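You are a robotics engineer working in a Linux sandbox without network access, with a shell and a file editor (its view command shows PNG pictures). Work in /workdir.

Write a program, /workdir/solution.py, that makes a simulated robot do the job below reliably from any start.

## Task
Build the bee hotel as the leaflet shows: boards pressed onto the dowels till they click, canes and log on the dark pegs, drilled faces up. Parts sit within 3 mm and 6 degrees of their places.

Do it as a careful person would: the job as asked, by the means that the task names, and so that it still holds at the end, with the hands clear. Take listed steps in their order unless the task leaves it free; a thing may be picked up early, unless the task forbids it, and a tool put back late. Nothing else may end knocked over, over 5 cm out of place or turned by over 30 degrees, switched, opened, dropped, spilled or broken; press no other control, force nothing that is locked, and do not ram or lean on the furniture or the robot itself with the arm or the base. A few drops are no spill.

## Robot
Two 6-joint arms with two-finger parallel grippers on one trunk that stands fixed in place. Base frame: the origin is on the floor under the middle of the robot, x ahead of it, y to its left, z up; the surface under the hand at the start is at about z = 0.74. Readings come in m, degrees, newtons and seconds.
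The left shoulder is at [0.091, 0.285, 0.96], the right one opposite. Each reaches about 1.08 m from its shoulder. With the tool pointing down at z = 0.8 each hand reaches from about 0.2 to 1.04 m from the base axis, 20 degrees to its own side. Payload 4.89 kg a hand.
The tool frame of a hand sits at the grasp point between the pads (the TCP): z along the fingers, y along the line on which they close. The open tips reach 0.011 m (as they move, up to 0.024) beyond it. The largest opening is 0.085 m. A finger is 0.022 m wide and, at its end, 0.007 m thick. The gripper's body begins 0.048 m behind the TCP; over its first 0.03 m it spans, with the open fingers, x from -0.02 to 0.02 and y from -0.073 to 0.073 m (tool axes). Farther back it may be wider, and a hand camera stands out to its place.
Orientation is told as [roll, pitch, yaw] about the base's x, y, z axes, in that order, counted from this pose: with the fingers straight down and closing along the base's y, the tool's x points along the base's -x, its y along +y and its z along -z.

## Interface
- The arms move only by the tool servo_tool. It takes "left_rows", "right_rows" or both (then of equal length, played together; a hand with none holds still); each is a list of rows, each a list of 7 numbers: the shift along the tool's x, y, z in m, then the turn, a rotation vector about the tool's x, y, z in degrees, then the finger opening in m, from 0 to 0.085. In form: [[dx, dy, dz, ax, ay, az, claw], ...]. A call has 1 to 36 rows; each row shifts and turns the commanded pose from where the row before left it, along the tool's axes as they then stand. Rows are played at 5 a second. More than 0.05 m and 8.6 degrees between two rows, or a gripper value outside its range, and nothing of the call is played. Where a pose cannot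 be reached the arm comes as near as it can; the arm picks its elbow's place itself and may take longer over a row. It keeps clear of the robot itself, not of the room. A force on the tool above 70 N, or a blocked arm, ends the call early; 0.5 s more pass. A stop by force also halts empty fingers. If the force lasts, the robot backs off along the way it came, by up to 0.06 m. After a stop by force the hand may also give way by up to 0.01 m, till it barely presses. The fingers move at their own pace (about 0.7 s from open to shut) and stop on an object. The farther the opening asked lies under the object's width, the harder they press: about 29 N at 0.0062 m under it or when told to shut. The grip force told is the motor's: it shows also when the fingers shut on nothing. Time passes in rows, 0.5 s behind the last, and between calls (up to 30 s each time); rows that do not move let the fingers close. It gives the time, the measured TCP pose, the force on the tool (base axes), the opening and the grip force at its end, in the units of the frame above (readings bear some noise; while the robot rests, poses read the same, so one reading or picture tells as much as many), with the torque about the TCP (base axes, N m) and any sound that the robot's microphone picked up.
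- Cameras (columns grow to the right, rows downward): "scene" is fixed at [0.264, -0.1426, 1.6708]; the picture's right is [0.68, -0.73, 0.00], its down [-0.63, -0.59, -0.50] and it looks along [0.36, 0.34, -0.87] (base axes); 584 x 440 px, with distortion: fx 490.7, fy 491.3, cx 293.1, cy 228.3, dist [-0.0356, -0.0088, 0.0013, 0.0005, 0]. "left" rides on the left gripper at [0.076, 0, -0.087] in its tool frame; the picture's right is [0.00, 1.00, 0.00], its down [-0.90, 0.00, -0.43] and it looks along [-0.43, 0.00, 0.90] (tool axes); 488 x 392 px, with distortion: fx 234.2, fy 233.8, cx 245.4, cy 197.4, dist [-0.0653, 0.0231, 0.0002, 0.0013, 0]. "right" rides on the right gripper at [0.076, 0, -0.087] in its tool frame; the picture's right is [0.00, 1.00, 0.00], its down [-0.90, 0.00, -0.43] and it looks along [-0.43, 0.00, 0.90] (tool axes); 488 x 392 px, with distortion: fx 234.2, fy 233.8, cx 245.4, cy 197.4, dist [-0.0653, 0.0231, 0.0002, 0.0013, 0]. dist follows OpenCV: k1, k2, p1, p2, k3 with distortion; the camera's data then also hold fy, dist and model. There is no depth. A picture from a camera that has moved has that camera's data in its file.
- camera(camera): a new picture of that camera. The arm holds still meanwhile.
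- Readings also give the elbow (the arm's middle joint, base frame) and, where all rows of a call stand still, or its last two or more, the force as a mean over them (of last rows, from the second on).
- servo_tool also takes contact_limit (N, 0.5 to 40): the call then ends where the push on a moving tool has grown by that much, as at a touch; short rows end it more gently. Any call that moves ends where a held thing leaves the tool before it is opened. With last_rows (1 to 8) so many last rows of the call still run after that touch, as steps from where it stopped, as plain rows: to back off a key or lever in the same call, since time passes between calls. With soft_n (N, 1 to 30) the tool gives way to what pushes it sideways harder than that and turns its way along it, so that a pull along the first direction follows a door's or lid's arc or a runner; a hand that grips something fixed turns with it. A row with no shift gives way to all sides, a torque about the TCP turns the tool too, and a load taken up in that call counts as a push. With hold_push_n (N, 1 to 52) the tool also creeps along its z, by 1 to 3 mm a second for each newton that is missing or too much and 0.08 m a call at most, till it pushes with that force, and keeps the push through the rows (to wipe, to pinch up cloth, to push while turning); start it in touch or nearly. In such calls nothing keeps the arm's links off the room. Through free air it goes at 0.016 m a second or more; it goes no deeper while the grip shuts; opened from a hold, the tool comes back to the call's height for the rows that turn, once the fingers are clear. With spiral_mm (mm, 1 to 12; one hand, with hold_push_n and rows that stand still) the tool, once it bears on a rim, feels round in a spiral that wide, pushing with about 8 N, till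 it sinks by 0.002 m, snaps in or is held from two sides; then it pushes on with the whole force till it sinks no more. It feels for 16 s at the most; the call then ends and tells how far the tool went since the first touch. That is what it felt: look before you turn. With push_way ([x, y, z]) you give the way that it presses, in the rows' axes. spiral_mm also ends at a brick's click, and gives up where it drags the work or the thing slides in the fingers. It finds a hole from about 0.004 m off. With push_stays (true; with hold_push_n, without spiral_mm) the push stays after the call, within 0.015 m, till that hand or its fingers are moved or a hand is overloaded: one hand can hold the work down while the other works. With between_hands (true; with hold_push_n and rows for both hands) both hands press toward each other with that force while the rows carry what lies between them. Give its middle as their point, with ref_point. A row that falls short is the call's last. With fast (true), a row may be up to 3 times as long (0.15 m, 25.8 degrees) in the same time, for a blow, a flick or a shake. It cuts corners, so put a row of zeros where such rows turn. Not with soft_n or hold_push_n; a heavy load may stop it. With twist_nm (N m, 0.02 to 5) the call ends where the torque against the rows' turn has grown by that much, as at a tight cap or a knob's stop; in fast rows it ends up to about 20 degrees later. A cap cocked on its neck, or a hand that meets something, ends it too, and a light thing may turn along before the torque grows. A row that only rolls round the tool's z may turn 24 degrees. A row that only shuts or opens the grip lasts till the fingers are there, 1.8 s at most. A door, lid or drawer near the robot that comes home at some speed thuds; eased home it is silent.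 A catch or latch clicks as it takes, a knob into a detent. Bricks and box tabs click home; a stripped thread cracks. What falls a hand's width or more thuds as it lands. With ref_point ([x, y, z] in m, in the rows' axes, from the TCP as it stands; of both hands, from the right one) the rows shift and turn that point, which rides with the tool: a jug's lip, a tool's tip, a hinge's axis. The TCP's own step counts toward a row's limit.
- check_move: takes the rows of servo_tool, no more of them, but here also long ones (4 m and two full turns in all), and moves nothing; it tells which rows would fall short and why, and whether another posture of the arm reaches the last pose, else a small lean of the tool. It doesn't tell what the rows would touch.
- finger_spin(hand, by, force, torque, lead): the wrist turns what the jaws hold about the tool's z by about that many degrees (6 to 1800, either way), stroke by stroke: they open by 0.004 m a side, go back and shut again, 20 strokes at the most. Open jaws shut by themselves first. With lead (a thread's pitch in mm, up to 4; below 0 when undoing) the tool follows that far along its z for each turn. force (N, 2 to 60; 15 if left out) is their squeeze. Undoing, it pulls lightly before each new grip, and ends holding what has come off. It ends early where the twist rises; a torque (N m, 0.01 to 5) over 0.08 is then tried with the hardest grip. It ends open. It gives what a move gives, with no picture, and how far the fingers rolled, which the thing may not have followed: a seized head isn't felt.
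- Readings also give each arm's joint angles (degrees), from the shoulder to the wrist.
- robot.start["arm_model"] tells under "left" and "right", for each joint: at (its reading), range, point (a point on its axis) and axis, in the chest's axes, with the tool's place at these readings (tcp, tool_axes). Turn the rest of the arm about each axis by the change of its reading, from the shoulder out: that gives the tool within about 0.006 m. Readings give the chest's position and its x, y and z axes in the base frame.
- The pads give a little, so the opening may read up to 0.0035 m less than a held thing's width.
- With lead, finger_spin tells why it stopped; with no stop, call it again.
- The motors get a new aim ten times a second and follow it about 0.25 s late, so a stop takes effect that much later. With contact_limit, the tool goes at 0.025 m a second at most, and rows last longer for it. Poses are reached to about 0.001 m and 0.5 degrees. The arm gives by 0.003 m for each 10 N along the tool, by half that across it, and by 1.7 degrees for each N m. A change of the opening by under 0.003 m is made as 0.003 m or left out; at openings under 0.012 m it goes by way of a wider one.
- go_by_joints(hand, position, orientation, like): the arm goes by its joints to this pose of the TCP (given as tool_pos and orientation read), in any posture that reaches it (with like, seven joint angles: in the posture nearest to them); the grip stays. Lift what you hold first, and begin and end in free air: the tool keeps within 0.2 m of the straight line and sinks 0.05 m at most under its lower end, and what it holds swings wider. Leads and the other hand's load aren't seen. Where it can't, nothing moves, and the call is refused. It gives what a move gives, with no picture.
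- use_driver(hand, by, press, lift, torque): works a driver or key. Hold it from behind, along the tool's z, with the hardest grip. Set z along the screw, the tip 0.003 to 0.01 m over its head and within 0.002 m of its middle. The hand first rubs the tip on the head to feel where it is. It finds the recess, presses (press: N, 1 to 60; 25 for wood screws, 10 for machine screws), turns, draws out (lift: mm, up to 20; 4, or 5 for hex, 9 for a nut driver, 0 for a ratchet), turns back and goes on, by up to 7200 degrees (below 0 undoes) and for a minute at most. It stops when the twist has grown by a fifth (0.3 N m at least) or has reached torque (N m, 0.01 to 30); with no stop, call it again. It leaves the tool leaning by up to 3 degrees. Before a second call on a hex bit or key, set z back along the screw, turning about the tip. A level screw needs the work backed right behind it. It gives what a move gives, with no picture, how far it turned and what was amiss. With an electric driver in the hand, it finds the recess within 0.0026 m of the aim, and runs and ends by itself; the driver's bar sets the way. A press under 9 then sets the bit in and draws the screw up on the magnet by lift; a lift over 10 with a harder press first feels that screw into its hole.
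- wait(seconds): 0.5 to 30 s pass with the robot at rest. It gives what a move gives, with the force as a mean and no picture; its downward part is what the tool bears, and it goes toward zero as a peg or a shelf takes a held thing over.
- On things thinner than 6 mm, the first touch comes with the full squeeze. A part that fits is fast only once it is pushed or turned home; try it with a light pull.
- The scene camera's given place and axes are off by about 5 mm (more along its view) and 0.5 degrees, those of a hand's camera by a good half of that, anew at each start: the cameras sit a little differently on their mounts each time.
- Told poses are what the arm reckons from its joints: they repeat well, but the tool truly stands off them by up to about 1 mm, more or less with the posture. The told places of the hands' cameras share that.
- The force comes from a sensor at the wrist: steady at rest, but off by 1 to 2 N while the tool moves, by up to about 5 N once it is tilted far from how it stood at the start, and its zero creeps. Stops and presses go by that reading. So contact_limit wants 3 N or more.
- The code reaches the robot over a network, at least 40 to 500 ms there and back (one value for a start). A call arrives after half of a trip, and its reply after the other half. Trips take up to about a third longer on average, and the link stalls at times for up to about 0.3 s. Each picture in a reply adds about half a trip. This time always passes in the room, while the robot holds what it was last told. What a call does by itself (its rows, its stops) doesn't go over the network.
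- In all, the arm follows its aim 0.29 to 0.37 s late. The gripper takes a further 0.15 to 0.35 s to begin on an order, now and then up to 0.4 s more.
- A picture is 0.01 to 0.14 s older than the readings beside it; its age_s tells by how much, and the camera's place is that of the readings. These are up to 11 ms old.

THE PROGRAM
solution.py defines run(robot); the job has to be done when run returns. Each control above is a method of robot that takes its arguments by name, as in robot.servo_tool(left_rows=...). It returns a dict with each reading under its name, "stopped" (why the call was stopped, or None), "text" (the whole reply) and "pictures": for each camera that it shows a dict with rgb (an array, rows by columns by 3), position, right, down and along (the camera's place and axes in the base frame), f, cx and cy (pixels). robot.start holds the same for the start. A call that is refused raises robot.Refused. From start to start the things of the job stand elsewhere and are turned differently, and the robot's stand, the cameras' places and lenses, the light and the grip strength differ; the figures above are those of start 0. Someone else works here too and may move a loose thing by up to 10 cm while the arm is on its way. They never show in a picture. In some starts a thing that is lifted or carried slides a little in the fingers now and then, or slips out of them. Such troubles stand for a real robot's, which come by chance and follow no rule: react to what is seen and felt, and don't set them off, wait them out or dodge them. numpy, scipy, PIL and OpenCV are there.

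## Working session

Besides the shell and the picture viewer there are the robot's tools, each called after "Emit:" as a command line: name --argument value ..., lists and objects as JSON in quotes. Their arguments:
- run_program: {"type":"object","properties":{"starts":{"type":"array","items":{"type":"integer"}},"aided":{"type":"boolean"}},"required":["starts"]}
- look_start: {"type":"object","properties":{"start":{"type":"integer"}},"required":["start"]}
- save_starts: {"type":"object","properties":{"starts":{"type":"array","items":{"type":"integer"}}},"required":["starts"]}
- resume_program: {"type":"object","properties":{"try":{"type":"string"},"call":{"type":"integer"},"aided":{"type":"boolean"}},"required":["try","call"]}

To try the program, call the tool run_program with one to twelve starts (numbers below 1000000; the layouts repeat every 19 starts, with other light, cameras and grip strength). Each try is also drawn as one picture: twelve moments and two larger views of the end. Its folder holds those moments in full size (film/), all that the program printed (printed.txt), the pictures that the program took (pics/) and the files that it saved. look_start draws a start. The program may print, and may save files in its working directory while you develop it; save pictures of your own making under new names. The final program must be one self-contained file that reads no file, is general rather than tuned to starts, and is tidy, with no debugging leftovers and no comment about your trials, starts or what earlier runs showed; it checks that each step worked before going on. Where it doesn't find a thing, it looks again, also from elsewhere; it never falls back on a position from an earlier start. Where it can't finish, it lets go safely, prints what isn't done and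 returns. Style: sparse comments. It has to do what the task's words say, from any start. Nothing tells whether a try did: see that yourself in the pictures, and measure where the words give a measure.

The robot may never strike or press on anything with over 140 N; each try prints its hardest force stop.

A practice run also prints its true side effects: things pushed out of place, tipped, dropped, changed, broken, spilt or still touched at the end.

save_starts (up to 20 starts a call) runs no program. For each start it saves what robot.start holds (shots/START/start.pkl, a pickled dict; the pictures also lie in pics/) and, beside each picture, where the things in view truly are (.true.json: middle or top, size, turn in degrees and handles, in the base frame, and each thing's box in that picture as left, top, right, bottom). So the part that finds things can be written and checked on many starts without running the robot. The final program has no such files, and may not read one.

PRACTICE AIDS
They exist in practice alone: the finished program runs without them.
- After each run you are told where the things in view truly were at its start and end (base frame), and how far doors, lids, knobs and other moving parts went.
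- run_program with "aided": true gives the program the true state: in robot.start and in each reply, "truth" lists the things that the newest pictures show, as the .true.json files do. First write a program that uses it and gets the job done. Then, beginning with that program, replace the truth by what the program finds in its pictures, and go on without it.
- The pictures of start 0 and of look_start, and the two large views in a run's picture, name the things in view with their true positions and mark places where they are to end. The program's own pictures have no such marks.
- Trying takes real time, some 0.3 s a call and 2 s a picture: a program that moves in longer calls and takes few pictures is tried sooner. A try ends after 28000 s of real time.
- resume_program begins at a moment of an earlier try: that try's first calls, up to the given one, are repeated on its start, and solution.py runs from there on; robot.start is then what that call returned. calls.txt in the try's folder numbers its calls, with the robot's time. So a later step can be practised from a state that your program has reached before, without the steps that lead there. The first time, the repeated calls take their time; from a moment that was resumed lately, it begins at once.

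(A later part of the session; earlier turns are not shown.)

```bash
cd /workdir; sed -n 1,420p src/e_job.py
```

```text
# ---------------------------------------------------------------- the job

TRIES = 8
FLOOR_FACE = -78.5
LOOKOUTS = {
    "right": ((0.6, -0.02, 0, 0), (0.8, -0.02, 0, 0), (0.8, -0.24, 0, 0), (0.6, -0.24, 0, 0)),
    "left": ((0.58, 0.42, 60, 10), (0.78, 0.42, 60, 10), (0.8, 0.34, 0, 0), (0.8, 0.12, 0, 0), (0.6, 0.12, 0, 0), (0.6, 0.34, 0, 0)),
}

Grasp = collections.namedtuple("Grasp", "cost arm thing spin grip slack")


def levelled(T, like):
    """The pose like, moved and turned on the level as far as T is."""
    R = turn("z", heading((T[:3, :3] @ like[:3, :3].T)[:, 0]))
    return pose((*T[:2, 3], like[2, 3]), R @ like[:3, :3])


class Job:
    def __init__(self, robot):
        self.left, self.right = Arm(robot, "left"), Arm(robot, "right")
        self.busy, self.hotel, self.bench = self.left, None, None
        self.loose, self.fallen, self.racks, self.built = [], [], [], []
        self.missed, self.inserting, self.unsure = [], False, False
        self.rounds = itertools.cycle(((0, 0), (0.05, 30), (-0.05, -30)))

    @property
    def things(self):
        return self.loose + [self.hotel]

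    def missing(self):
        at_hand = self.loose + [arm.load for arm in (self.left, self.right) if arm.load]
        return collections.Counter(s.kind for s in STEPS[len(self.built):]) - collections.Counter(t.kind for t in at_hand)

    # ------------------------------------------------------------ getting about

    def travel(self, arm, T):
        """Goes up, over everything and down to T, with the other arm and the leaflet out of the way."""
        other = self.right if arm is self.left else self.left
        if np.linalg.norm(other.T[:3, 3] - other.rest[:3, 3]) > 0.02:
            other.fly(other.rest)
        self.busy = arm
        arm.fly(arm.above(T))
        if arm.T[2, 3] > T[2, 3] + 3 * MM:
            arm.lower(T)

    def clears(self, arm, T, width=85):
        return self.bench.clears(apply(T, gripper(width, True).wire), 5 * MM) and self.bench.clears(arm.posture(T).joints, 0.06)

    def views(self, arm, poses):
        arm.claw = arm.claw if arm.load else OPEN
        return [self.travel(arm, T) or arm.look() for T in poses]

    def around(self, P, distance, sides, arm=None):
        """Views of a point from several sides (yaw, lean), by default with the hand that gets most of them."""
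        options = []
        for a in [arm] if arm else (self.left, self.right):
            poses = [a.viewpoint(P, yaw, distance, lean) for yaw, lean in sides]
            poses = [T for T in poses if T is not None and self.clears(a, T)]
            options.append((len(poses) + 0.5 * a.side * np.sign(P[1] + 0.05), a, poses))
        return self.views(*max(options, key=lambda o: o[0])[1:])

    # ------------------------------------------------------------ finding things

    def look_over(self):
        """Views of the whole bench by the left and by the right hand, from other places than last time."""
        shift, yaw = next(self.rounds)
        right, left = [
            self.views(arm, [pose((x - abs(shift), y - shift, 1.05), facing(yaw + a, lean)) for x, y, a, lean in LOOKOUTS[arm.name]])
            for arm in (self.right, self.left)
        ]
        self.bench = Bench(left + right)
        return left, right

    def first_survey(self):
        for _ in range(3):
            self.hotel = None
            self.left.fix[:] = np.eye(4)
            left, right = self.look_over()
            if self.find_hotel(left, BENCH):
                close = self.around(self.hotel.T[:3, 3], 0.25, ((-75, 0), (0, -12), (0, 15), (90, 0)), self.left)
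                if self.calibrate(self.left, left, close, RESTING):
                    break
        else:
            raise Trouble("the back board is not to be seen")
        self.calibrate(self.right, right, [], RESTING / 1000)
        self.bench = Bench(left + right)
        for kind, count in self.missing().items():
            self.loose += detect(kind, count, left + right, self.things)
        for thing in self.loose:
            if thing.kind == "cane" or thing.kind in DOWEL_SPAN:
                self.racks.append(Thing("stand" if thing.kind == "cane" else "rack", thing.T))
        self.take_stock(left + right, BENCH)

    def survey(self):
        left, right = self.look_over()
        self.find_hotel(left + right, BENCH)
        self.take_stock(left + right, BENCH)

    def find_hotel(self, views, area):
        """Finds the hotel by its red ridge post and its outline."""
        last = self.hotel or Thing("back", pose((TABLE + PLATE) * UP))
        poses = [T for _, T in candidates(last, TOPS["roof"], views, area, 5)] + [last.T] * bool(self.hotel)
        fits = [fit(Thing("back", T, shape=last.shape), views, reaches=(6, 4, 3, 2)) for T in poses]
        note("find_hotel", [round(r[1], 2) for r in fits])  #dev
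        T, share = max(fits, key=lambda f: f[1], default=(None, 0))
        if share > 0.55:
            self.hotel = Thing("back", levelled(T, last.T), shape=last.shape)
        return share > 0.55

    def calibrate(self, arm, far, close, free):
        """Corrects the pose of a hand's camera on the back board."""
        fits = [(0.6, self.hotel.T, np.eye(4))]
        for x, y in itertools.product((0, -5, 5), repeat=2):
            arm.fix[:] = pose((x * MM, y * MM, 0))
            board = Thing("back", fit(self.hotel, far, free=free, reaches=(8, 6, 4))[0])
            T, share = fit(board, far + close, free=free, reaches=(8, 6, 4, 3, 2, 1.5), calibrate=True)
            note("calibrate", arm.name, show(T), share, tshow(arm.fix))  #dev
            fits.append((share, T, arm.fix.copy()))
            if share > 0.82:
                break
        share, T, arm.fix[:] = max(fits, key=lambda f: f[0])
        self.hotel.T = levelled(T, self.hotel.T)
        return share > 0.6

    def sight_hotel(self, view, step=None):
        """Takes the hotel's pose from a view of the left hand. Returns whether it still stands about where it stood."""
        newest = [Thing(step.kind, self.hotel.T @ step.place)] if step else []
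        T, share = refit(self.hotel, [view], self.loose + newest)
        note("hotel", show(T), share)  #dev
        if share < 0.55:
            middle = self.hotel.T[:3, 3]
            views = self.around(middle, 0.33, ((-45, 0), (0, 0), (45, 0)), self.left)
            if not views or not self.find_hotel(views, middle[:2] + [[-0.26], [0.26]]):
                raise Trouble("the hotel is not where it was")
            return False
        moved = apart(self.hotel.shape, self.hotel.T, T)
        self.hotel.T = levelled(T, self.hotel.T)
        return moved < 4 * MM

    def take_stock(self, views, area):
        """Checks the loose parts against the views, and follows up in an area what looks like a missing one."""
        for thing in list(self.loose):
            blockers = [(t.shape, t.T) for t in self.things if t is not thing]
            clear = [view for view in views if view.sees(apply(thing.T, thing.shape.wire), blockers).mean() > 0.7]
            if len(clear) > 1:
                T, share = refit(thing, clear, self.things)
                note("stock", thing.kind, show(T), share)  #dev
                thing.T = levelled(T, thing.T)
                if share < 0.45:
                    self.loose.remove(thing)
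        for kind in self.missing():
            tried = []
            for thing, share in strays(kind, views, self.things, area):
                note("stray", kind, show(thing.T), share, true_load(None, thing))  #dev
                new = thing.possible(self.things) and all(np.linalg.norm(thing.middle - P) > 0.02 for P in tried)
                if new and share > 0.45 and self.missing()[kind] and len(tried) < 3:
                    tried.append(thing.middle)
                    self.examine(thing)

    def examine(self, thing):
        """Looks at a part from all sides. If it is there, tells its drilled face and adds it to the loose ones."""
        kind, near = thing.kind, thing.middle
        views = self.around(near, 0.24, ((-90, 25), (-30, 20), (30, 20), (90, 25)))
        if len(views) < 2:
            return False
        T, share = settle(thing, views, self.things)
        if share < 0.85:
            fits = [(t.T, s) for t, s in strays(kind, views, self.things, near[:2] + [[-0.08], [0.08]])]
            T, share = max([(T, share)] + fits, key=lambda f: f[1])
        options = [Thing(kind, T @ flip) for flip in flips(kind)]
        verdicts = [0.01 * t.T[2, 2] + (kind != "cane" and drilled(t, views, self.things)) for t in options]
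        thing = Thing(kind, laid(options[np.argmax(verdicts)]))
        note("examine", kind, show(thing.T), share, np.round(verdicts, 2), "tilt", angle(thing.T[:3, 2], UP), "tint", tint(thing, views, self.things), thing.possible(self.things), true_load(None, thing))  #dev
        found = share > 0.6 and thing.possible(self.things) and tint(thing, views, self.things) > 0.4
        if found:
            self.loose.append(thing)
            self.fallen.append(thing)
        return found

    def search(self, near):
        """Looks for what is missing: round a point, then all over the bench."""
        P = np.r_[near[:2], TABLE + 0.03]
        views = self.around(P, 0.34, ((-70, 10), (0, -15), (0, 15), (70, 10)))
        if len(views) > 1:
            self.take_stock(views, P[:2] + [[-0.18], [0.18]])
        if self.missing():
            self.survey()

    def bare_spots(self, near, room):
        """Spots of bare table, the better first: near a point, with that much room, and back from the table's edge."""
        spots = self.bench.cells[::10, ::10].reshape(-1, 3)
        rooms = self.bench.room(spots)
        for thing in self.things:
            rooms = np.minimum(rooms, thing.distances(spots))
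        costs = np.linalg.norm(spots - near, axis=1) - 10 * np.minimum(rooms, room) + 2 * (self.bench.front + 0.14 - spots[:, 0]).clip(0)
        order = np.argsort(costs)
        return spots[order[rooms[order] > 0.025]]

    def gauge_load(self, step):
        """Measures the left hand's load on the way to the hotel, turned as it is to go in, with bare table behind it."""
        arm = self.left
        T = arm.above(self.goal(step))
        eye, foot = (T @ MOUNT)[:3, 3], (T @ arm.load.H)[:3, 3]
        behind = eye + (foot - eye) * (eye[2] - TABLE) / (eye[2] - foot[2])
        poses = (shifted(T, P - behind) for P in self.bare_spots(behind + (arm.T - T)[:3, 3] * [0.3, 0.3, 0], 0.05))
        self.travel(arm, next((W for W in poses if self.bench.front + 0.07 < W[0, 3] < LANE and arm.reaches(W) and self.clears(arm, W)), T))
        arm.gauge(arm.look())
        if (SIZE[step.kind][2] * MM - apply(inv(arm.load.H), tip(arm.opening) * UP)[2]) < 7 * MM:
            raise Trouble(f"the {step.kind} has slid too far in the fingers")

    # ------------------------------------------------------------ fetching

    def cost(self, arm, T, width, thing=None, slack=18):
        """How awkward a grasp pose is; inf where it is out of reach or the hand has no room."""
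        top, opening = raised(T, 0.135), min(width + slack, 85)
        if not (over_table(T, width) and arm.reaches(T, top) and self.clears(arm, T, opening)):
            return np.inf
        hand, room = gripper(opening, True), 0.008
        for t in self.things + self.racks:
            if t is not thing and room > 1.5 * MM and np.linalg.norm(t.middle - T[:3, 3]) < 0.25:
                room = min(room, gap(hand, T, t.shape, t.T, room))
        if room <= 1.5 * MM:
            return np.inf
        P = apply(T, hand.wire)
        risk = np.mean((self.bench.room(P) < 0) & (P[:, 2] < TABLE + 0.06))
        missed = sum(apart(hand, T, M) < 0.04 for M in self.missed)
        spare, _, roll, _ = arm.posture(top)
        lean = angle(T[:3, 2], -UP)
        return abs(roll) / 120 + lean / 40 + (lean / 40) ** 2 + (0.008 - room) * 300 + max(0.04 - spare, 0) * 20 + 10 * risk + 3 * missed

    def grasps(self, things, arms, grips):
        """Workable grasps out of grips with their costs, the best first."""
        options, found = [], []
        for thing in things:
            spins = [f @ s for f in (flips("cane") if thing.kind == "cane" else [np.eye(4)]) for s in turns(thing.kind)]
            for spin, (grip, cost) in itertools.product(spins, grips):
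                _, across, down = (thing.T @ spin)[2, :3] @ grip[:3, :3]
                if down < -0.65 and abs(across) < (0.3 if thing.kind in ROUND else 0.75):
                    options.append((cost + 3 * abs(across), 3 + 3 * down, thing, spin, grip))
        for cost, leaning, thing, spin, grip in sorted(options, key=lambda o: o[0] + o[1]):
            if found and cost + leaning > min(g.cost for g in found):
                break
            for arm in arms:
                for slack, extra in ((18, 0), (9, 3)):
                    total = cost + extra + self.cost(arm, thing.T @ spin @ grip, breadth(thing.kind, grip), thing, slack)
                    if np.isfinite(total):
                        found.append(Grasp(total, arm, thing, spin, grip, slack))
                        break
        return sorted(found, key=lambda g: g.cost)

    def pick(self, grasp):
        _, arm, thing, spin, grip, slack = grasp
        width = breadth(thing.kind, grip)
        arm.claw = min((width + slack) * MM, OPEN)
        self.missed.append(thing.T @ spin @ grip)
        self.travel(arm, arm.above(self.missed[-1] @ pose((0, 0, -0.03))))
        self.loose.remove(thing)
        if thing.upright:
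            T, share = refit(thing, [arm.look()], self.things)
            note("pick", arm.name, thing.kind, show(T), share, tshow(inv(thing.T) @ T))  #dev
            if share < 0.48 or np.linalg.norm(T[:3, 3] - thing.T[:3, 3]) > 0.01:
                raise Trouble(f"the {thing.kind} is not where it was")
            thing.T = levelled(T, thing.T)
        T = thing.T @ spin @ grip
        note("grasp", arm.name, thing.kind, show(T @ pose(R=DOWN)), width, grasp.cost)  #dev
        arm.go(arm.above(T @ pose((0, 0, -0.03))))
        if angle(T[:3, 2], -UP) > 2:
            arm.lower(T @ pose((0, 0, -0.03)))
        arm.lower(T)
        arm.seize(thing.kind, grip, T)
        self.missed.pop()

    def free_place(self, arm):
        """A pose on the table for the load, from which the left hand can take it in a better grip."""
        kind, H, width, grip = arm.load
        effort, rest = stance(kind, grip)
        if rest is None:
            raise Trouble(f"the {kind} cannot be put down as it is held")
        better = [g for g in all_grips(kind) if g[1] < effort - effort % REGRIP] or [(hold(kind, 28), 0)]
        near = np.r_[(self.hotel.T[:2, 3] + arm.T[:2, 3]) / 2, TABLE]
        for P in self.bare_spots(near, 0.045 if rest[2, 2] > 0.9 else 0.07):
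            if not self.left.reaches(raised(pose(P), 0.135) @ hold(kind, 20), spare=0.04):
                continue
            options = []
            for yaw in range(0, 360, 20):
                thing = Thing(kind, flat(*P[:2], 0, yaw) @ rest)
                T = thing.T @ grip
                if arm.reaches(T) and self.bench.room(apply(thing.T, thing.shape.corners)).min() > 0.015:
                    if min(thing.gap(t) for t in self.things) > 0.028:
                        end_hidden = kind == "roof" and self.unsure and abs(thing.T[:3, 1] @ unit(P - arm.base)) < 0.7
                        options.append((self.cost(arm, T, width) + 3 * end_hidden, thing))
            for cost, thing in sorted(options, key=lambda o: o[0])[:5]:
                T = thing.T @ grip
                if np.isfinite(cost) and self.grasps([thing], [self.left], better) and arm.can(arm.above(T), T):
                    return thing
        raise Trouble(f"there is no room for the {kind}")

    def set_down(self, arm):
        thing = self.free_place(arm)
        note("set_down", show(thing.T), show(thing.T @ inv(arm.load.H) @ pose(R=DOWN)))  #dev
        self.travel(arm, arm.above(thing.T @ inv(arm.load.H)))
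        arm.gauge(arm.look())
        self.travel(arm, raised(thing.T, 0.03) @ inv(arm.load.H))
        if not arm.feel(0.04, 3):
            raise Trouble(f"the table is not felt under the {thing.kind}")
        thing.T = levelled(arm.T @ arm.load.H, thing.T)
        arm.release(0.016)
        arm.withdraw()
        if thing.upright and not self.unsure:
            self.loose.append(thing)
        elif not self.examine(thing):
            raise Trouble(f"the {thing.kind} does not stay where it was put")

    def let_go(self, arm):
        """Lowers the load onto bare table just as it is held, and opens the fingers."""
        foot = (arm.T @ arm.load.H)[:3, 3]
        self.travel(arm, arm.above(shifted(arm.T, self.bare_spots(foot, 0.07)[0] - foot)))
        arm.feel(CLEAR - TABLE + 0.03, 3)
        arm.release(0.016)
        arm.withdraw()

    def slide(self, thing, way):
        """Presses the shut fingers on a thing over the first of some spots, and draws it along the others."""
        top = 1 - thing.shape.hit(apply(inv(thing.T), (*way[0], 1)), -thing.T[2:3, :3], 0)[0]
        options = [(np.inf, None, None)]
        for arm, yaw, lean in itertools.product((self.left, self.right), range(0, 360, 30), (0, 25)):
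            poses = [pose((*P, top), facing(yaw, lean)) @ pose((0, 0, -tip(0))) for P in way]
            if arm.reaches(*poses) and all(self.clears(arm, T, 0) for T in poses[::-3]):
                options.append((self.cost(arm, poses[0], 0, thing), arm, poses))
        cost, arm, poses = min(options, key=lambda o: o[0])
        if not np.isfinite(cost):
            raise Trouble(f"the {thing.kind} is out of reach")
        note("slide", arm.name, show(poses[0]), show(poses[-1]), cost)  #dev
        arm.claw = 0
        self.travel(arm, raised(poses[0], 0.025))
        if not arm.feel(0.04, 4):
            raise Trouble(f"the {thing.kind} is not felt where it should be")
        poses = [raised(T, arm.T[2, 3] - T[2, 3]) for T in poses]
        arm.move(*poses[1:], pace=0.005, hold_push_n=8, push_way=(-arm.T[2, :3]).tolist(), contact_limit=20)
        note("slid", show(arm.T), arm.force)  #dev
        thing.T = shifted(thing.T, (arm.T - poses[0])[:3, 3] * [1, 1, 0])
        arm.move(raised(arm.T, 0.02), pace=0.008)

    def ledges(self):
        """Places along the table's front edge where a level hand takes what juts out: its arm and two poses on its way."""
        found = {}
        for arm in (self.left, self.right):
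            arm.fly(arm.rest)
        for y, arm, slant in itertools.product(np.arange(0.12, self.bench.end - 0.1, 0.024), (self.left, self.right), (60, 45, 30)):
            R = turn("zyz", [-90 * arm.side, 90, -slant * arm.side])
            T = pose((self.bench.front - 0.012, y + 0.016 * arm.side, TABLE + 0.006), R) @ pose((0, 0, -tip(0.012)))
            before = shifted(T, (-0.065, 0.02 * arm.side, 0))
            roomy = (arm.posture(T).joints[:, :2] < (self.bench.front - 0.08, self.bench.end - 0.075)).all()
            if y not in found and roomy and arm.can(arm.above(before), before, T, arm.above(T)):
                found[y] = arm, before, T
        note("ledges", [(round(y, 2), a.name, round(heading(T[:3, 2]))) for y, (a, _, T) in found.items()])  #dev
        return found

    def way_out(self, thing):
        """Spots along which a part gets clear of the others and comes to jut out at one of the ledges."""
        front, size = self.bench.front, thing.shape.radius
        cells = grid(np.array([[front + 0.018, BENCH[0, 1]], BENCH[1]]), TABLE + 5 * MM, 0.012)
        P = cells.reshape(-1, 3)
        strange = np.min([t.distances(P) for t in self.things + self.racks], 0) > 0.04
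        room = np.minimum(self.bench.end - 0.08 - P[:, 1], np.where(strange & (P[:, 0] > front + size), self.bench.room(P), size))
        room = np.min([room] + [t.distances(P) for t in self.things + self.racks if t is not thing], 0)
        toll = 1 + ((size - room).clip(0) / 0.006) ** 2 + 3 * (P[:, 0] < front + size)
        toll = (toll + 200 * (self.bench.at(self.bench.heights, P + (size, 0, 0)) > 0)).reshape(cells.shape[:2])
        total = np.full(np.add(toll.shape, 2), np.inf)
        total[1, 1:-1] = [t if any(abs(y - ledge) < 6 * MM for ledge in self.ledges) else 1e4 for y, t in zip(cells[0, :, 1], toll[0])]
        moves = list(itertools.product((-1, 0, 1), repeat=2))
        for _, move in itertools.product(range(150), moves):
            total[1:-1, 1:-1] = np.minimum(total[1:-1, 1:-1], np.roll(total, move, (0, 1))[1:-1, 1:-1] + toll * np.hypot(*move))
        at = np.add(np.unravel_index(np.argmin(np.linalg.norm(P - thing.middle, axis=1)), toll.shape), 1)
        way = [thing.middle[:2]]
        while len(way) < 2 or not np.array_equal(at, last):
            last, at = at, min((at + move for move in moves), key=lambda c: total[tuple(c)] + 0.9 * np.hypot(*c - at) * toll[tuple(at - 1)])
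            way.append(cells[tuple(at - 1)][:2])
        return way

    def draw_out(self, thing):
        """Draws a part that gives no hold a stretch toward the table's edge; there a flat board is taken by its faces."""
        way = self.way_out(thing)
        lying = thing.kind in DOWEL_SPAN and apply(thing.T, thing.shape.corners)[:, 2].max() < TABLE + 0.014
        self.loose.remove(thing)
        self.slide(thing, way if lying and len(way) < 11 else way[: np.clip(len(way) - 7, 3, 25 if lying and thing.kind == "roof" else 9)])
        for y, (arm, before, T) in self.ledges.items():
            if lying and np.linalg.norm(thing.middle[:2] - (self.bench.front + 0.018, y)) < 5 * MM:
                note("ledge", arm.name, show(T), true_load(None, thing))  #dev
                arm.claw, self.unsure = 0.04, True
                self.travel(arm, before)
                arm.lower(T)
                arm.seize(thing.kind, inv(thing.T) @ T, T)
                return self.set_down(arm)
        if not self.examine(thing):
            raise Trouble(f"the {thing.kind} has not followed the fingers")

    def draw_near(self):
        """Draws the hotel toward the left arm by what that lacks to reach over all its places."""
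        arm = self.left
        lack = 0.02 - min(arm.posture(flat(*(self.hotel.T @ s.place)[:2, 3], CLEAR) @ hold(s.kind, s.depth)).spare for s in STEPS[len(self.built):])
        if lack > 0.012:
            P = apply(self.hotel.T, (0.01, -0.05, 0))
            ways = [turn("z", a) @ unit((arm.base - P) * [1, 1, 0]) * 1.2 * lack / np.cos(np.radians(a)) for a in (0, 20, -20, 40, -40)]
            way = max(ways, key=lambda v: min(gap(self.hotel.shape, shifted(self.hotel.T, v), t.shape, t.T, 0.01) for t in self.loose + self.racks))
            self.slide(self.hotel, [P[:2], (P + way)[:2]])
            self.sight_hotel(*self.around(self.hotel.T[:3, 3], 0.25, ((0, 0),), arm))

    def plans(self, step, things):
        """Lists of grasps by preference: to build with, to bring a part near, or to stand it up."""
        kind, standing = step.kind, [t for t in things if t.upright]
        flip = min((0, 180), key=lambda a: abs(self.left.posture(self.hotel.T @ step.place @ flat(0, 0, 0, a) @ hold(kind, 20)).roll))
        yield True, self.grasps(standing, [self.left], [(hold(kind, step.depth, -step.along if flip else step.along), 0)])
        for leans in ((0,), (-15, 15), (-30, 30), (-45, 45)):
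            yield False, self.grasps(standing, [self.left, self.right], [(hold(kind, 28, 0, lean), 0) for lean in leans])
        if things:
```

```bash
cd /workdir; sed -n 420,675p src/e_job.py
```

```text
        if things:
            yield False, self.grasps(things, [self.left, self.right], all_grips(kind))

    def fetch(self, step):
        """Gets a part for the step into the left hand, a fallen one first, by way of the table where that is needed."""
        for _ in range(2 * TRIES):
            things = [t for t in self.loose if t.kind == step.kind]
            if not things:
                raise Trouble(f"no {step.kind} is to be seen")
            fallen = [t for t in things if t in self.fallen]
            groups = [fallen] if any(t.gap(self.hotel) < 0.01 for t in fallen) else [fallen, things]
            direct, grasps = next((plan for group in groups for plan in self.plans(step, group) if plan[1]), (False, None))
            if not grasps:
                self.draw_out((fallen + things)[0])
                continue
            self.unsure = not grasps[0].thing.upright
            self.pick(grasps[0])
            if direct:
                return self.gauge_load(step)
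            self.set_down(grasps[0].arm)
        raise Trouble(f"the {step.kind} could not be brought near")

    # ------------------------------------------------------------ building

    def goal(self, step, height=0.0, aside=0.0, change=np.eye(4)):
        """The left tool's pose with its load that high over its place."""
        H = self.left.load.H
        poses = [self.hotel.T @ pose(aside * step.aside + height * UP) @ change @ step.place @ flat(0, 0, 0, a) @ inv(H) for a in (0, 180)]
        if step.along:
            return min(poses, key=lambda T: (T[:3, 3] @ self.hotel.T[:3, 1]))
        return min(poses, key=lambda T: abs(self.left.posture(T).roll))

    def height(self):
        """How high the left hand's load is over the back board."""
        return (self.left.T @ self.left.load.H)[2, 3] - self.hotel.T[2, 3]

    def approach(self, step, height):
        """Brings the load down to that height beside its place, looking at it and at the hotel on the way."""
        arm, gauged = self.left, 0
        for _ in range(TRIES):
            self.travel(arm, arm.above(self.goal(step, 0, 1)))
            for low in (False, True):
                if low:
                    arm.go(arm.above(self.goal(step, 0, 1)))
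                    arm.lower(self.goal(step, height, 1))
                view = arm.look()
                if gauged < 2 and arm.gauge(view, anew=False):
                    note("SLID")  #dev
                    self.gauge_load(step)
                    gauged += 1
                    break
                if not self.sight_hotel(view):
                    break
            else:
                return
        raise Trouble("the hotel does not stand still")

    def tip_in(self, step):
        """Dips one lower edge of a block into the frame, sets it against the floor board and rights the block."""
        arm, first = self.left, step.place[0, 3] < 0

        def tipped(x, y, z, degrees):
            edge = pose(np.array([x, FLOOR_FACE + y, z]) * MM, turn("x", degrees))
            return self.goal(step, change=edge @ pose((0, 0.0235 - step.place[1, 3], 0)))

        x = 3 if first else -1.5
        arm.go(tipped(3, 3, 75, 7), pace=0.008)
        arm.align(tipped(x, 3, 73, 7), arm.load.H[:3, 3])
        arm.go(tipped(x, 3, 66, 7), pace=0.004, contact_limit=6)
        arm.go(*[tipped(x, -0.5 - k / 2, 66, 7 - 1.75 * k) for k in range(5)], pace=0.004)
        note("tipped", arm.force)  #dev
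        arm.go(tipped(x, -2.5, 50, 0), pace=0.004, contact_limit=8)
        arm.go(tipped(-1.5 if first else -1, -2, 30, 0), pace=0.004, contact_limit=8)

    def insert(self, step):
        """Sets the load in its place, or lets it sink there from where the fingers run out of room.

        Returns whether it was felt to reach the back board.
        """
        arm = self.left
        slant = step.place @ pose(R=turn("x", step.slant)) @ inv(step.place)
        hand = gripper(arm.load.width + 5, True)
        free = next(z for z in np.arange(0, 0.06, MM) if gap(hand, self.goal(step, z), self.hotel.shape, self.hotel.T) > 0.9 * MM)
        entry = 0.076 if step.kind == "block" else max(free, PIN + 0.005)
        self.approach(step, entry + 0.002)
        end, enough = free or -0.004, max(free + 0.003, 0.008)
        if step.kind == "block":
            self.tip_in(step)
        else:
            if step.slant:
                arm.go(self.goal(step, entry, change=slant), pace=0.01)
                entry, end, enough = PIN + 0.004, 0.004, 0.012
            arm.align(self.goal(step, entry, change=slant), arm.load.H[:3, 3])
            note("aligned", tshow(inv(self.goal(step, entry, change=slant) @ arm.load.H) @ arm.T @ arm.load.H), "free", free)  #dev
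        arm.feel(self.height() - end, 4 if step.slant else 6)
        note("felt", 1, self.height() * 1000, arm.force)  #dev
        if self.height() > enough:
            arm.push(10, spiral_mm=3, push_way=(-arm.T[2, :3]).tolist())
            note("spiral", self.height() * 1000, arm.force)  #dev
        if self.height() > enough:
            arm.feel(self.height() - end, 8)
        if self.height() > enough:
            raise Trouble(f"the {step.kind} does not go in")
        arm.release(0.003 if step.slant else 0.005)
        arm.move(arm.T @ pose((0, 0, -(step.depth + 5) * MM)), pace=0.008)
        if step.slant:
            self.square_up(step)
        return free < 2 * MM

    def fingers_at(self, place, x, y, z, opening=0, degrees=0):
        """The left tool's pose with the finger tips at that point (mm) of a place's frame."""
        T = self.hotel.T @ place @ pose(np.array([x, y, z]) * MM + tip(opening * MM) * UP)
        return min((T @ flat(0, 0, 0, degrees + a) @ pose(R=DOWN) for a in (0, 180)), key=lambda T: abs(self.left.posture(T).roll))

    def square_up(self, step):
        """Rights a board that leans on its dowels by clamping it against the row of canes."""
        arm, side = self.left, np.sign(step.aside[1])
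        width = 43 if side > 0 else 30
        arm.move(raised(arm.T, 0.02), pace=0.01)
        arm.claw = OPEN
        arm.go(self.fingers_at(step.place, 0, (5 - width / 2) * side, 112, 85))
        arm.lower(self.fingers_at(step.place, 0, (5 - width / 2) * side, 58, 85))
        arm.grip((width - 2) * MM)
        arm.grip((width + 14) * MM)
        arm.go(raised(arm.T, 0.06), pace=0.02)
        self.sight_hotel(arm.look(), step)

    def touch(self, step):
        """Sets the shut fingers on the part's top. Returns the tool's pose for a part that is home."""
        arm = self.left
        options = [self.fingers_at(step.place, 0, y, SIZE[step.kind][2], 0, a) for y in (0, -6, 6) for a in (0, 90)]
        T = next((T for T in options if gap(gripper(0, True), T, self.hotel.shape, self.hotel.T) > 1.5 * MM), options[0])
        arm.grip(0)
        arm.go(raised(T, max(arm.T[2, 3] - T[2, 3], 0.022)))
        if not arm.feel(arm.T[2, 3] - T[2, 3] + 0.005):
            raise Trouble(f"the {step.kind} is not felt in its place")
        note("press touch", (arm.T[2, 3] - T[2, 3]) * 1000)  #dev
        return T

    def press(self, step):
        """Presses a board till it clicks, any other part lightly, and feels whether it is home."""
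        arm = self.left
        T = self.touch(step)
        if step.slant and arm.T[2, 3] - T[2, 3] > 0.005:
            self.square_up(step)
            T = self.touch(step)
        if arm.T[2, 3] - T[2, 3] > 0.009:
            raise Trouble(f"the {step.kind} stands too high")
        for force in (28, 40) if step.kind in DOWEL_SPAN else (10,) if arm.T[2, 3] - T[2, 3] > MM else ():
            arm.push(force)
            note("pressed", force, (arm.T[2, 3] - T[2, 3]) * 1000, arm.snaps)  #dev
            if arm.snaps:
                break
        proud = arm.T[2, 3] - T[2, 3]
        arm.move(raised(arm.T, 0.03), pace=0.01)
        if proud > 2 * MM or step.kind in DOWEL_SPAN and not arm.snaps and proud > 0.5 * MM:
            raise Trouble(f"the {step.kind} is not home")

    def seated(self, step):
        """Looks whether the step's part stands in its place."""
        arm = self.left
        for yaw in (None, -30, 30):
            T = arm.above(arm.T) if yaw is None else arm.viewpoint(self.hotel.T[:3, 3] + 0.07 * UP, yaw, 0.17)
            if T is None:
                continue
            views = self.views(arm, [T])
            if not self.sight_hotel(views[0], step):
                continue
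            thing = Thing(step.kind, self.hotel.T @ step.place, TABLE + PLATE)
            T, share = fit(thing, views, [self.hotel], SEATED, thing.T)
            note("seated", tshow(inv(thing.T) @ T), share, apart(thing.shape, thing.T, T) * 1000, true_load(arm, thing))  #dev
            if share > 0.62 and apart(thing.shape, thing.T, T) < 4 * MM:
                return True
        return False

    def recover(self, step):
        """Gets the hand clear and empty and finds what is missing. Returns whether the step's part is in its place."""
        arm = self.busy
        near = arm.T[:3, 3]
        if not arm.load and arm.opening < 0.08:
            arm.grip(max(arm.opening + 0.004, 0.016))
        if arm.load:
            arm.move(raised(arm.T, 0.03), pace=0.008)
        arm.withdraw(0 if arm.load else 0.05)
        if arm.load:
            if not self.inserting:
                self.survey()
            self.inserting, self.unsure = False, True
            self.set_down(arm)
            return False
        if self.inserting and self.seated(step):
            return True
        place = Thing(step.kind, self.hotel.T @ step.place)
        if not (self.inserting and self.examine(place)):
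            self.search(near)
        for thing in self.loose:
            if self.inserting and thing.kind == step.kind and thing.T[2, 2] > 0.998 and np.linalg.norm(thing.middle - place.middle) < 4 * MM:
                self.loose.remove(thing)
                return True
        self.inserting = False
        return False

    def carry_out(self, step):
        trouble, self.inserting = None, False
        for _ in range(TRIES):
            try:
                if trouble and self.recover(step):
                    self.press(step)
                else:
                    self.draw_near()
                    self.fetch(step)
                    self.inserting, self.left.snaps = True, 0
                    if not self.insert(step) or step.kind in DOWEL_SPAN:
                        self.press(step)
                    if not self.seated(step):
                        raise Trouble(f"the {step.kind} is not seen in its place")
                self.hotel.shape = self.hotel.shape.joined(SHAPES[step.kind], step.place)
                self.built.append(step)
                return
            except Trouble as error:
                trouble = error
                print(f"part {len(self.built) + 1}: {trouble}")
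                note("TROUBLE", trouble)  #dev
                stop_here()  #dev
        raise trouble

    def build(self):
        if self.hotel is None:  #dev
            self.first_survey()  #dedent
        for step in STEPS[len(self.built):]:
            checkpoint(self)  #dev
            self.carry_out(step)

    def finish(self):
        """Puts down what is still held and takes the hands away."""
        for arm in (self.left, self.right):
            for put in (self.set_down, self.let_go):
                    if arm.load:
                        put(arm)
            with contextlib.suppress(Trouble, arm.robot.Refused):
                arm.fly(arm.rest)


def run(robot):
    robot = Spy(robot)  #dev
    job = Job(robot)
    restore(job)  #dev
    try:
        job.build()
    except Exception as error:
        import traceback; traceback.print_exc(); note(traceback.format_exc())  #dev
        print(f"Stopped: {error}. Not built in:", ", ".join(step.kind for step in STEPS[len(job.built):]))
    else:
        print("The bee hotel is built.")
    job.finish()
```

```bash
cd /workdir; cat src/a_geom.py
```

```text
"""Builds the bee hotel in the leaflet's order, finding every part with the hand cameras."""
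import collections
import contextlib
import copy
import functools
import itertools

import cv2
import numpy as np
from scipy.spatial.transform import Rotation

# ---------------------------------------------------------------- poses

MM = 0.001
TABLE = 0.74
UP = np.array([0.0, 0.0, 1.0])
DOWN = np.diag([-1.0, 1.0, -1.0])


def pose(p=(0, 0, 0), R=None):
    T = np.eye(4)
    T[:3, 3] = p
    if R is not None:
        T[:3, :3] = R
    return T


def turn(axes, degrees):
    return Rotation.from_euler(axes, degrees, degrees=True).as_matrix()


def flat(x, y, z, degrees=0.0):
    return pose((x, y, z), turn("z", degrees))


def nudge(v):
    return pose(v[:3], Rotation.from_rotvec(v[3:]).as_matrix())


def twist(T):
    return np.r_[T[:3, 3], Rotation.from_matrix(T[:3, :3]).as_rotvec()]


def inv(T):
    return pose(-T[:3, :3].T @ T[:3, 3], T[:3, :3].T)


def apply(T, P):
    return np.asarray(P, float) @ T[:3, :3].T + T[:3, 3]


def shifted(T, v):
    return pose(v) @ T


def raised(T, dz):
    return shifted(T, dz * UP)


def unit(v):
    return v / np.maximum(np.linalg.norm(v, axis=-1, keepdims=True), 1e-12)


def heading(v):
    return np.degrees(np.arctan2(v[1], v[0]))


def wrap(degrees, period=360):
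    return (degrees + period / 2) % period - period / 2


def angle(a, b):
    return np.degrees(np.arccos(np.clip(unit(a) @ unit(b), -1, 1)))


# ---------------------------------------------------------------- shapes


class Solid:
    """A prism over an anticlockwise outline; levels are (height, scale) pairs. Given in mm."""

    def __init__(self, outline, levels, smooth=False, axes=np.eye(3)):
        outline = np.asarray(outline, float)
        n, m, middle = len(outline), len(levels), outline.mean(0)
        rings = [np.c_[middle + (outline - middle) * k, np.full(n, z)] for z, k in levels]
        V = np.concatenate(rings) * MM
        i = np.arange(n)
        j = (i + 1) % n
        sides = [unit(np.cross(V[k * n + j] - V[k * n + i], V[k * n + n + i] - V[k * n + i])) for k in range(m - 1)]
        normals = np.r_[np.concatenate(sides), [-UP, UP]]
        self.depths = (normals * np.r_[V[:-n], V[[0, -1]]]).sum(1)
        self.normals, self.corners = normals @ axes.T, V @ axes.T
        foot, top = np.full(n, len(normals) - 2), np.full(n, len(normals) - 1)
        edges = []
        for k in range(m):
            below, above = (k * n - n + i if k else foot), (k * n + i if k < m - 1 else top)
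            edges.append(np.c_[k * n + i, k * n + j, below, above, np.full(n, 0 < k < m - 1)])
            if k < m - 1:
                edges.append(np.c_[k * n + j, k * n + n + j, k * n + i, k * n + j, np.full(n, smooth)])
        self.edges = np.concatenate(edges)
        self.middle = self.corners.mean(0)
        self.radius = np.linalg.norm(self.corners - self.middle, axis=1).max()

    def moved(self, T):
        new = copy.copy(self)
        new.normals, new.corners, new.middle = self.normals @ T[:3, :3].T, apply(T, self.corners), apply(T, self.middle)
        new.depths = self.depths + new.normals @ T[:3, 3]
        return new

    def hit(self, eye, rays, grow):
        """How far along each ray from the eye the solid begins; inf where it is missed."""
        out = np.full(len(rays), np.inf)
        along = (rays @ (self.middle - eye) / (rays * rays).sum(1)).clip(0)
        miss = np.linalg.norm(eye + rays * along[:, None] - self.middle, axis=1)
        near = np.flatnonzero(miss < self.radius + 2 * abs(grow))
        if len(near):
            slope = rays[near] @ self.normals.T
            slope[np.abs(slope) < 1e-12] = 1e-12
            t = (self.depths + grow - self.normals @ eye) / slope
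            enter, leave = np.where(slope < 0, t, 0).max(1).clip(0), np.where(slope > 0, t, np.inf).min(1)
            out[near] = np.where(enter < leave, enter, np.inf)
        return out


class Shape:
    """Solids, and drilled holes that show only as outlines."""

    def __init__(self, solids, holes=()):
        self.solids, self.holes = list(solids), list(holes)
        ends, planes, soft = [], [], []
        for solid in self.solids + self.holes:
            e = solid.edges
            if solid in self.holes:
                e = e[e[:, 3] == len(solid.normals) - 1][:, [0, 1, 3, 3, 4]]
            ends.append(solid.corners[e[:, :2]])
            planes.append(np.c_[solid.normals, solid.depths][e[:, 2:4]])
            soft.append(e[:, 4] > 0)
        self.ends, self.planes, self.soft = map(np.concatenate, (ends, planes, soft))
        self.corners = np.concatenate([s.corners for s in self.solids])
        self.middle = (self.corners.min(0) + self.corners.max(0)) / 2
        self.radius = np.linalg.norm(self.corners - self.middle, axis=1).max()
        self.wire = self.along(np.ones(len(self.ends), bool), 4 * MM)[0]

    def joined(self, other, T):
        return Shape(self.solids + [s.moved(T) for s in other.solids], self.holes + [s.moved(T) for s in other.holes])

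    def along(self, chosen, step):
        a, d = self.ends[chosen, 0], self.ends[chosen, 1] - self.ends[chosen, 0]
        length = np.linalg.norm(d, axis=1)
        end = np.cumsum(length)
        s = np.arange(step / 2, length.sum(), step)
        k = np.searchsorted(end, s).clip(0, len(end) - 1)
        return a[k] + d[k] * (1 - (end[k] - s) / length[k])[:, None], unit(d[k])

    def outline(self, eye, step):
        """Points and directions along the edges that face the eye."""
        front = self.planes[..., :3] @ eye > self.planes[..., 3]
        return self.along(np.where(self.soft, front[:, 0] ^ front[:, 1], front.any(1)), step)

    def hit(self, eye, rays, grow=0.0):
        return np.min([s.hit(eye, rays, grow) for s in self.solids], axis=0)

    def distances(self, P):
        return np.min([(P @ s.normals.T - s.depths).max(1) for s in self.solids], axis=0)


def gap(a, Ta, b, Tb, enough=0.03):
    """About the least distance between two shapes, up to enough; below 0 where they overlap."""
    T = inv(Ta) @ Tb
    least = enough
    for one, other, into in ((a, b, T), (b, a, inv(T))):
        P = apply(into, other.wire)
        P = P[np.linalg.norm(P - one.middle, axis=1) < one.radius + enough]
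        if not len(P):
            break
        least = min(least, one.distances(P).min())
    return least


def box(lx, ly, z0, z1, x=0, y=0, degrees=0):
    outline = np.array([[-1, -1], [1, -1], [1, 1], [-1, 1]]) * [lx / 2, ly / 2]
    return Solid(outline @ turn("z", degrees)[:2, :2].T + [x, y], [(z0, 1), (z1, 1)])


def rod(diameter, levels, x=0, y=0, n=12):
    a = np.arange(n) * 2 * np.pi / n
    r = diameter / 2 / np.cos(np.pi / n) ** 0.6
    return Solid(np.c_[x + r * np.cos(a), y + r * np.sin(a)], levels, smooth=True)


def hole(diameter, x=0, y=0):
    return rod(diameter, [(84.9, 1), (85.1, 1)], x, y)


def tip(opening):
    """How far the finger tips reach beyond the TCP."""
    return 0.024 - 0.057 * (1 - np.sqrt(1 - ((opening / 2 - 0.006) / 0.057) ** 2))


@functools.lru_cache(None)
def gripper(opening_mm, whole=False):
    h, t = opening_mm / 2, tip(opening_mm * MM) / MM
    across = np.array([[0, 0, 1.0], [1, 0, 0], [0, 1, 0]])
    profiles = [
        ([(h, t - 41), (h + 7, t - 41), (h + 7, t), (h, t)], 11),
        ([(h + 7, t - 45), (h + 14, t - 45), (h + 14, t - 7), (h + 7, t - 7)], 8),
        ([(h, t - 56), (h + 36, t - 56), (h + 33, t - 47), (h + 16, t - 40), (h, t - 40)], 14),
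        ([(7, -100), (76, -100), (76, -78), (h + 36, t - 54), (h, t - 54), (7, -82)], 18),
    ]
    solids = [Solid(p, [(-w, 1), (w, 1)], axes=turn("z", a) @ across) for p, w in profiles for a in (0, 180)]
    solids.append(Solid([(-45, -100), (45, -100), (28, -54), (16, -48), (-16, -48), (-28, -54)], [(-22, 1), (22, 1)], axes=across))
    if whole:
        solids += [rod(90, [(-290, 1), (-85, 1)]), box(55, 40, -120, -72, x=73), box(28, 50, -130, -75, x=-42)]
    return Shape(solids)


# ---------------------------------------------------------------- the kit

SIZE = {
    "cane": (18, 18, 85),
    "log": (44, 44, 85),
    "block": (47, 47, 85),
    "cross": (95, 12, 70),
    "side": (104, 12, 70),
    "roof": (100, 12, 100),
}
ROUND = ("cane", "log")
DOWEL_SPAN = {"cross": 28, "side": 38, "roof": 33}
PLATE = 0.012
PIN = 0.016


Step = collections.namedtuple("Step", "kind place depth along aside slant")


def part(kind, x, y, degrees=0, depth=28, along=0, aside=(0, 0), slant=0):
    """A place on the back board (mm, y toward the ridge), the grip for it, and the detour round its neighbours.

    With slant the part goes in leaning by that many degrees, which leaves a finger room beside its neighbours.
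    """
    return Step(kind, flat(x * MM, y * MM, 0, degrees), depth, along, np.r_[aside, 0] * MM, slant)


STEPS = (
    [part("cane", x, -8.5, aside=(3, 0)) for x in (-38, -19, 0, 19, 38)]
    + [part("cross", 0, -8.5 + 15.8 * s, depth=15, aside=(0, 3 * s), slant=-14 * s) for s in (-1, 1)]
    + [part("cross", 0, -84.5)]
    + [part("side", 54 * s, -38.5, 90, along=-14, aside=(3 * s, 0)) for s in (-1, 1)]
    + [part("block", 23.75 * s, -54.5, 45 - 45 * s, depth=20, aside=(3, 0)) for s in (-1, 1)]
    + [part("log", 0, 38.3, 90)]
    + [part("cane", 33.45 * s, 24.4, -28 * s, depth=18, aside=(2 * s, 2)) for s in (-1, 1)]
    + [part("roof", 39.95 * s, 42.5, -45 * s, depth=17, aside=(4 * s, 0)) for s in (-1, 1)]
)


def make_shapes():
    tall = [(0, 1), (85, 1)]
    grid = itertools.product((-1, 0, 1), repeat=2)
    shapes = {kind: Shape([box(*SIZE[kind][:2], 0, SIZE[kind][2])]) for kind in DOWEL_SPAN}
    shapes["cane"] = Shape([rod(17, tall, n=16)], [hole(10.6)])
    shapes["log"] = Shape([rod(42.5, tall, n=24)], [hole(6.5)])
    shapes["block"] = Shape([box(47, 47, 0, 85)], [hole(6 if i * j else 8, 14 * i, 14 * j) for i, j in grid])
    eave = [(60, 14), (71.1, 2.9), (79.6, 11.4), (60, 31)]
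    plate = [(60, -90.5), (60, 31), (0, 91), (-60, 31), (-60, -90.5)]
    solids = [box(12, 12, 0, 100, 0, 82.5, 45)]
    solids += [Solid(p, [(-12, 1), (0, 1)]) for p in (plate, eave, [(-x, y) for x, y in eave[::-1]])]
    for kind, T, *_ in STEPS:
        if kind in ROUND:
            solids.append(rod(9.7, [(0, 1), (12, 1), (16, 0.5)], *T[:2, 3] / MM))
        elif kind in DOWEL_SPAN:
            for s in (-1, 1):
                x, y, _ = apply(T, (s * DOWEL_SPAN[kind] * MM, 0, 0)) / MM
                solids.append(rod(6, [(0, 1), (12, 1), (14.5, 0.6)], x, y, 8))
    shapes["back"] = Shape(solids)
    shapes["rack"] = Shape([box(72, 60, -8, 18)])
    shapes["stand"] = Shape([box(48, 48, -12, 0), rod(8, [(0, 1), (16, 1)])])
    return shapes


SHAPES = make_shapes()


class Thing:
    """A part at a pose; what lies under floor is hidden."""

    def __init__(self, kind, T, floor=TABLE, shape=None):
        self.kind, self.T, self.floor, self.shape = kind, T, floor, shape or SHAPES[kind]

    @property
    def middle(self):
        return apply(self.T, self.shape.middle)

    @property
    def core(self):
        return apply(self.T, 0.7 * self.shape.wire + 0.3 * self.shape.middle)

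    @property
    def upright(self):
        return self.T[2, 2] > 0.9

    def gap(self, other):
        return gap(self.shape, self.T, other.shape, other.T)

    def distances(self, P):
        return self.shape.distances(apply(inv(self.T), P))

    def possible(self, others):
        """Whether it lies on the table or on something low, and not inside one of the others."""
        P = self.core
        return TABLE - 7 * MM < P[:, 2].min() < TABLE + 0.13 and all(np.mean(o.distances(P) < 0) < 0.2 for o in others)


def lowest(shape, T):
    return apply(T, shape.corners)[:, 2].min()


def on_table(kind, R):
    T = pose(R=R) @ pose(-SHAPES[kind].middle)
    return raised(T, TABLE - lowest(SHAPES[kind], T))


def laid(thing):
    """The thing's pose with a face level where it nearly is, and on the table where it nearly is."""
    R = thing.T[:3, :3]
    if thing.kind in ROUND:
        R = R @ turn("z", heading(R[2]))
    k = np.argmax(np.abs(R[2]))
    axis = R[:, k] * np.sign(R[2, k])
    if angle(axis, UP) < 3:
        R = Rotation.from_rotvec(np.cross(axis, UP)).as_matrix() @ R
    T = pose(thing.middle, R) @ pose(-thing.shape.middle)
    height = lowest(thing.shape, T) - TABLE
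    return raised(T, -height) if height < 3 * MM else T


def apart(shape, A, B):
    return np.linalg.norm(apply(A, shape.corners) - apply(B, shape.corners), axis=1).max()


def turns(kind):
    """The turns about its own upright that leave a part the same."""
    return [flat(0, 0, 0, a) for a in range(0, 360, 15 if kind in ROUND else 90 if kind == "block" else 180)]


def flips(kind):
    """The turns that leave a part's outline the same, but may bring another face to the bottom."""
    middle = pose(SHAPES[kind].middle)
    return [middle @ pose(R=turn("y", a)) @ inv(middle) for a in range(0, 360, 90 if kind == "roof" else 180)]


def marks(kind):
    """Points on the drilled face: where it is dark with holes, and where it is plain."""
    if kind in DOWEL_SPAN:
        return [np.array([(s * (DOWEL_SPAN[kind] + x), 0, 0) for s in (-1, 1) for x in xs]) * MM for xs in ((-1, 1), (-8, 8))]
    if kind == "block":
        return [np.array([(x, y, 85) for x in xs for y in xs]) * MM for xs in ((-14, 0, 14), (-7, 7))]
    return [np.array([turn("z", a) @ (r, 0, 85) for a in range(0, 360, 20)]) * MM for r in (12.5, 18.5)]


# ---------------------------------------------------------------- grips: the tool's pose in the frame of a part

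WRIST = (0, 0, -0.242)
WRIST_FLOOR = 0.905
REGRIP = 14


def hold(kind, depth, along=0, lean=0):
    """A grip by the top, closing along the part's y. Given in mm."""
    _, width, height = SIZE[kind]
    return pose((along * MM, 0, (height - depth) * MM), turn("y", lean) @ DOWN) @ pose((0, 0, -tip(width * MM)))


def breadth(kind, grip):
    return SIZE[kind][np.argmax(np.abs(grip[:3, 1]))]


def over_table(T, width):
    """Whether the hand keeps off the table, shut on that width (mm) and opened from it."""
    corners = np.concatenate([gripper(w, True).corners for w in (width, min(width + 18, 85))])
    return (apply(T, corners)[:, 2] > TABLE + np.where(corners[:, 2] < -0.04, 8, 0.8) * MM).all()


def stance(kind, grip):
    """How a part in that grip is best put down, and at what cost: upright, else one regrip from it, else two."""
    options = [(np.inf, None)]
    for regrips, axis, degrees in ((0, "y", 0), (1, "y", 90), (1, "y", -90), (2, "y", 180), (2, "x", 90), (2, "x", -90)):
        T = on_table(kind, turn(axis, degrees))
        lean = angle((T @ grip)[:3, 2], -UP)
        if apply(T @ grip, WRIST)[2] > WRIST_FLOOR + 3 * MM and over_table(T @ grip, breadth(kind, grip)):
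            options.append((REGRIP * regrips + (lean / 40) ** 2, T))
    return min(options, key=lambda o: o[0])


@functools.lru_cache(None)
def all_grips(kind):
    """Grips all round a part that allow to put it down, each with its cost."""
    shape, found = SHAPES[kind], []
    for roll in (0, 90, -90) if SIZE[kind][2] < 75 else (0,):
        frame = pose(shape.middle, turn("x", roll))
        length, width, height = np.round(np.abs(frame[:3, :3].T @ SIZE[kind])).astype(int)
        palm = Shape([box(36, width - 2, -45, -22)])
        spots = [np.linspace(-1, 1, 7 if width == 12 else 5) * (e / 2 - (4 if width == 12 else 14)) if e > 50 else (0,) for e in (length, height)]
        for x, z, degrees, beyond in itertools.product(*spots, range(0, 360, 15), (12, 5, 0, -2) if width > 12 else (12, 0)):
            grip = frame @ pose((x * MM, 0, z * MM), turn("y", degrees)) @ pose((0, 0, beyond * MM - tip(width * MM)))
            if gap(palm, grip, shape, np.eye(4), MM) > 0:
                found.append((grip, stance(kind, grip)[0] + (12 - beyond) / 10 + (x * x + z * z) / 3000))
    return [(grip, cost) for grip, cost in found if np.isfinite(cost)]
```

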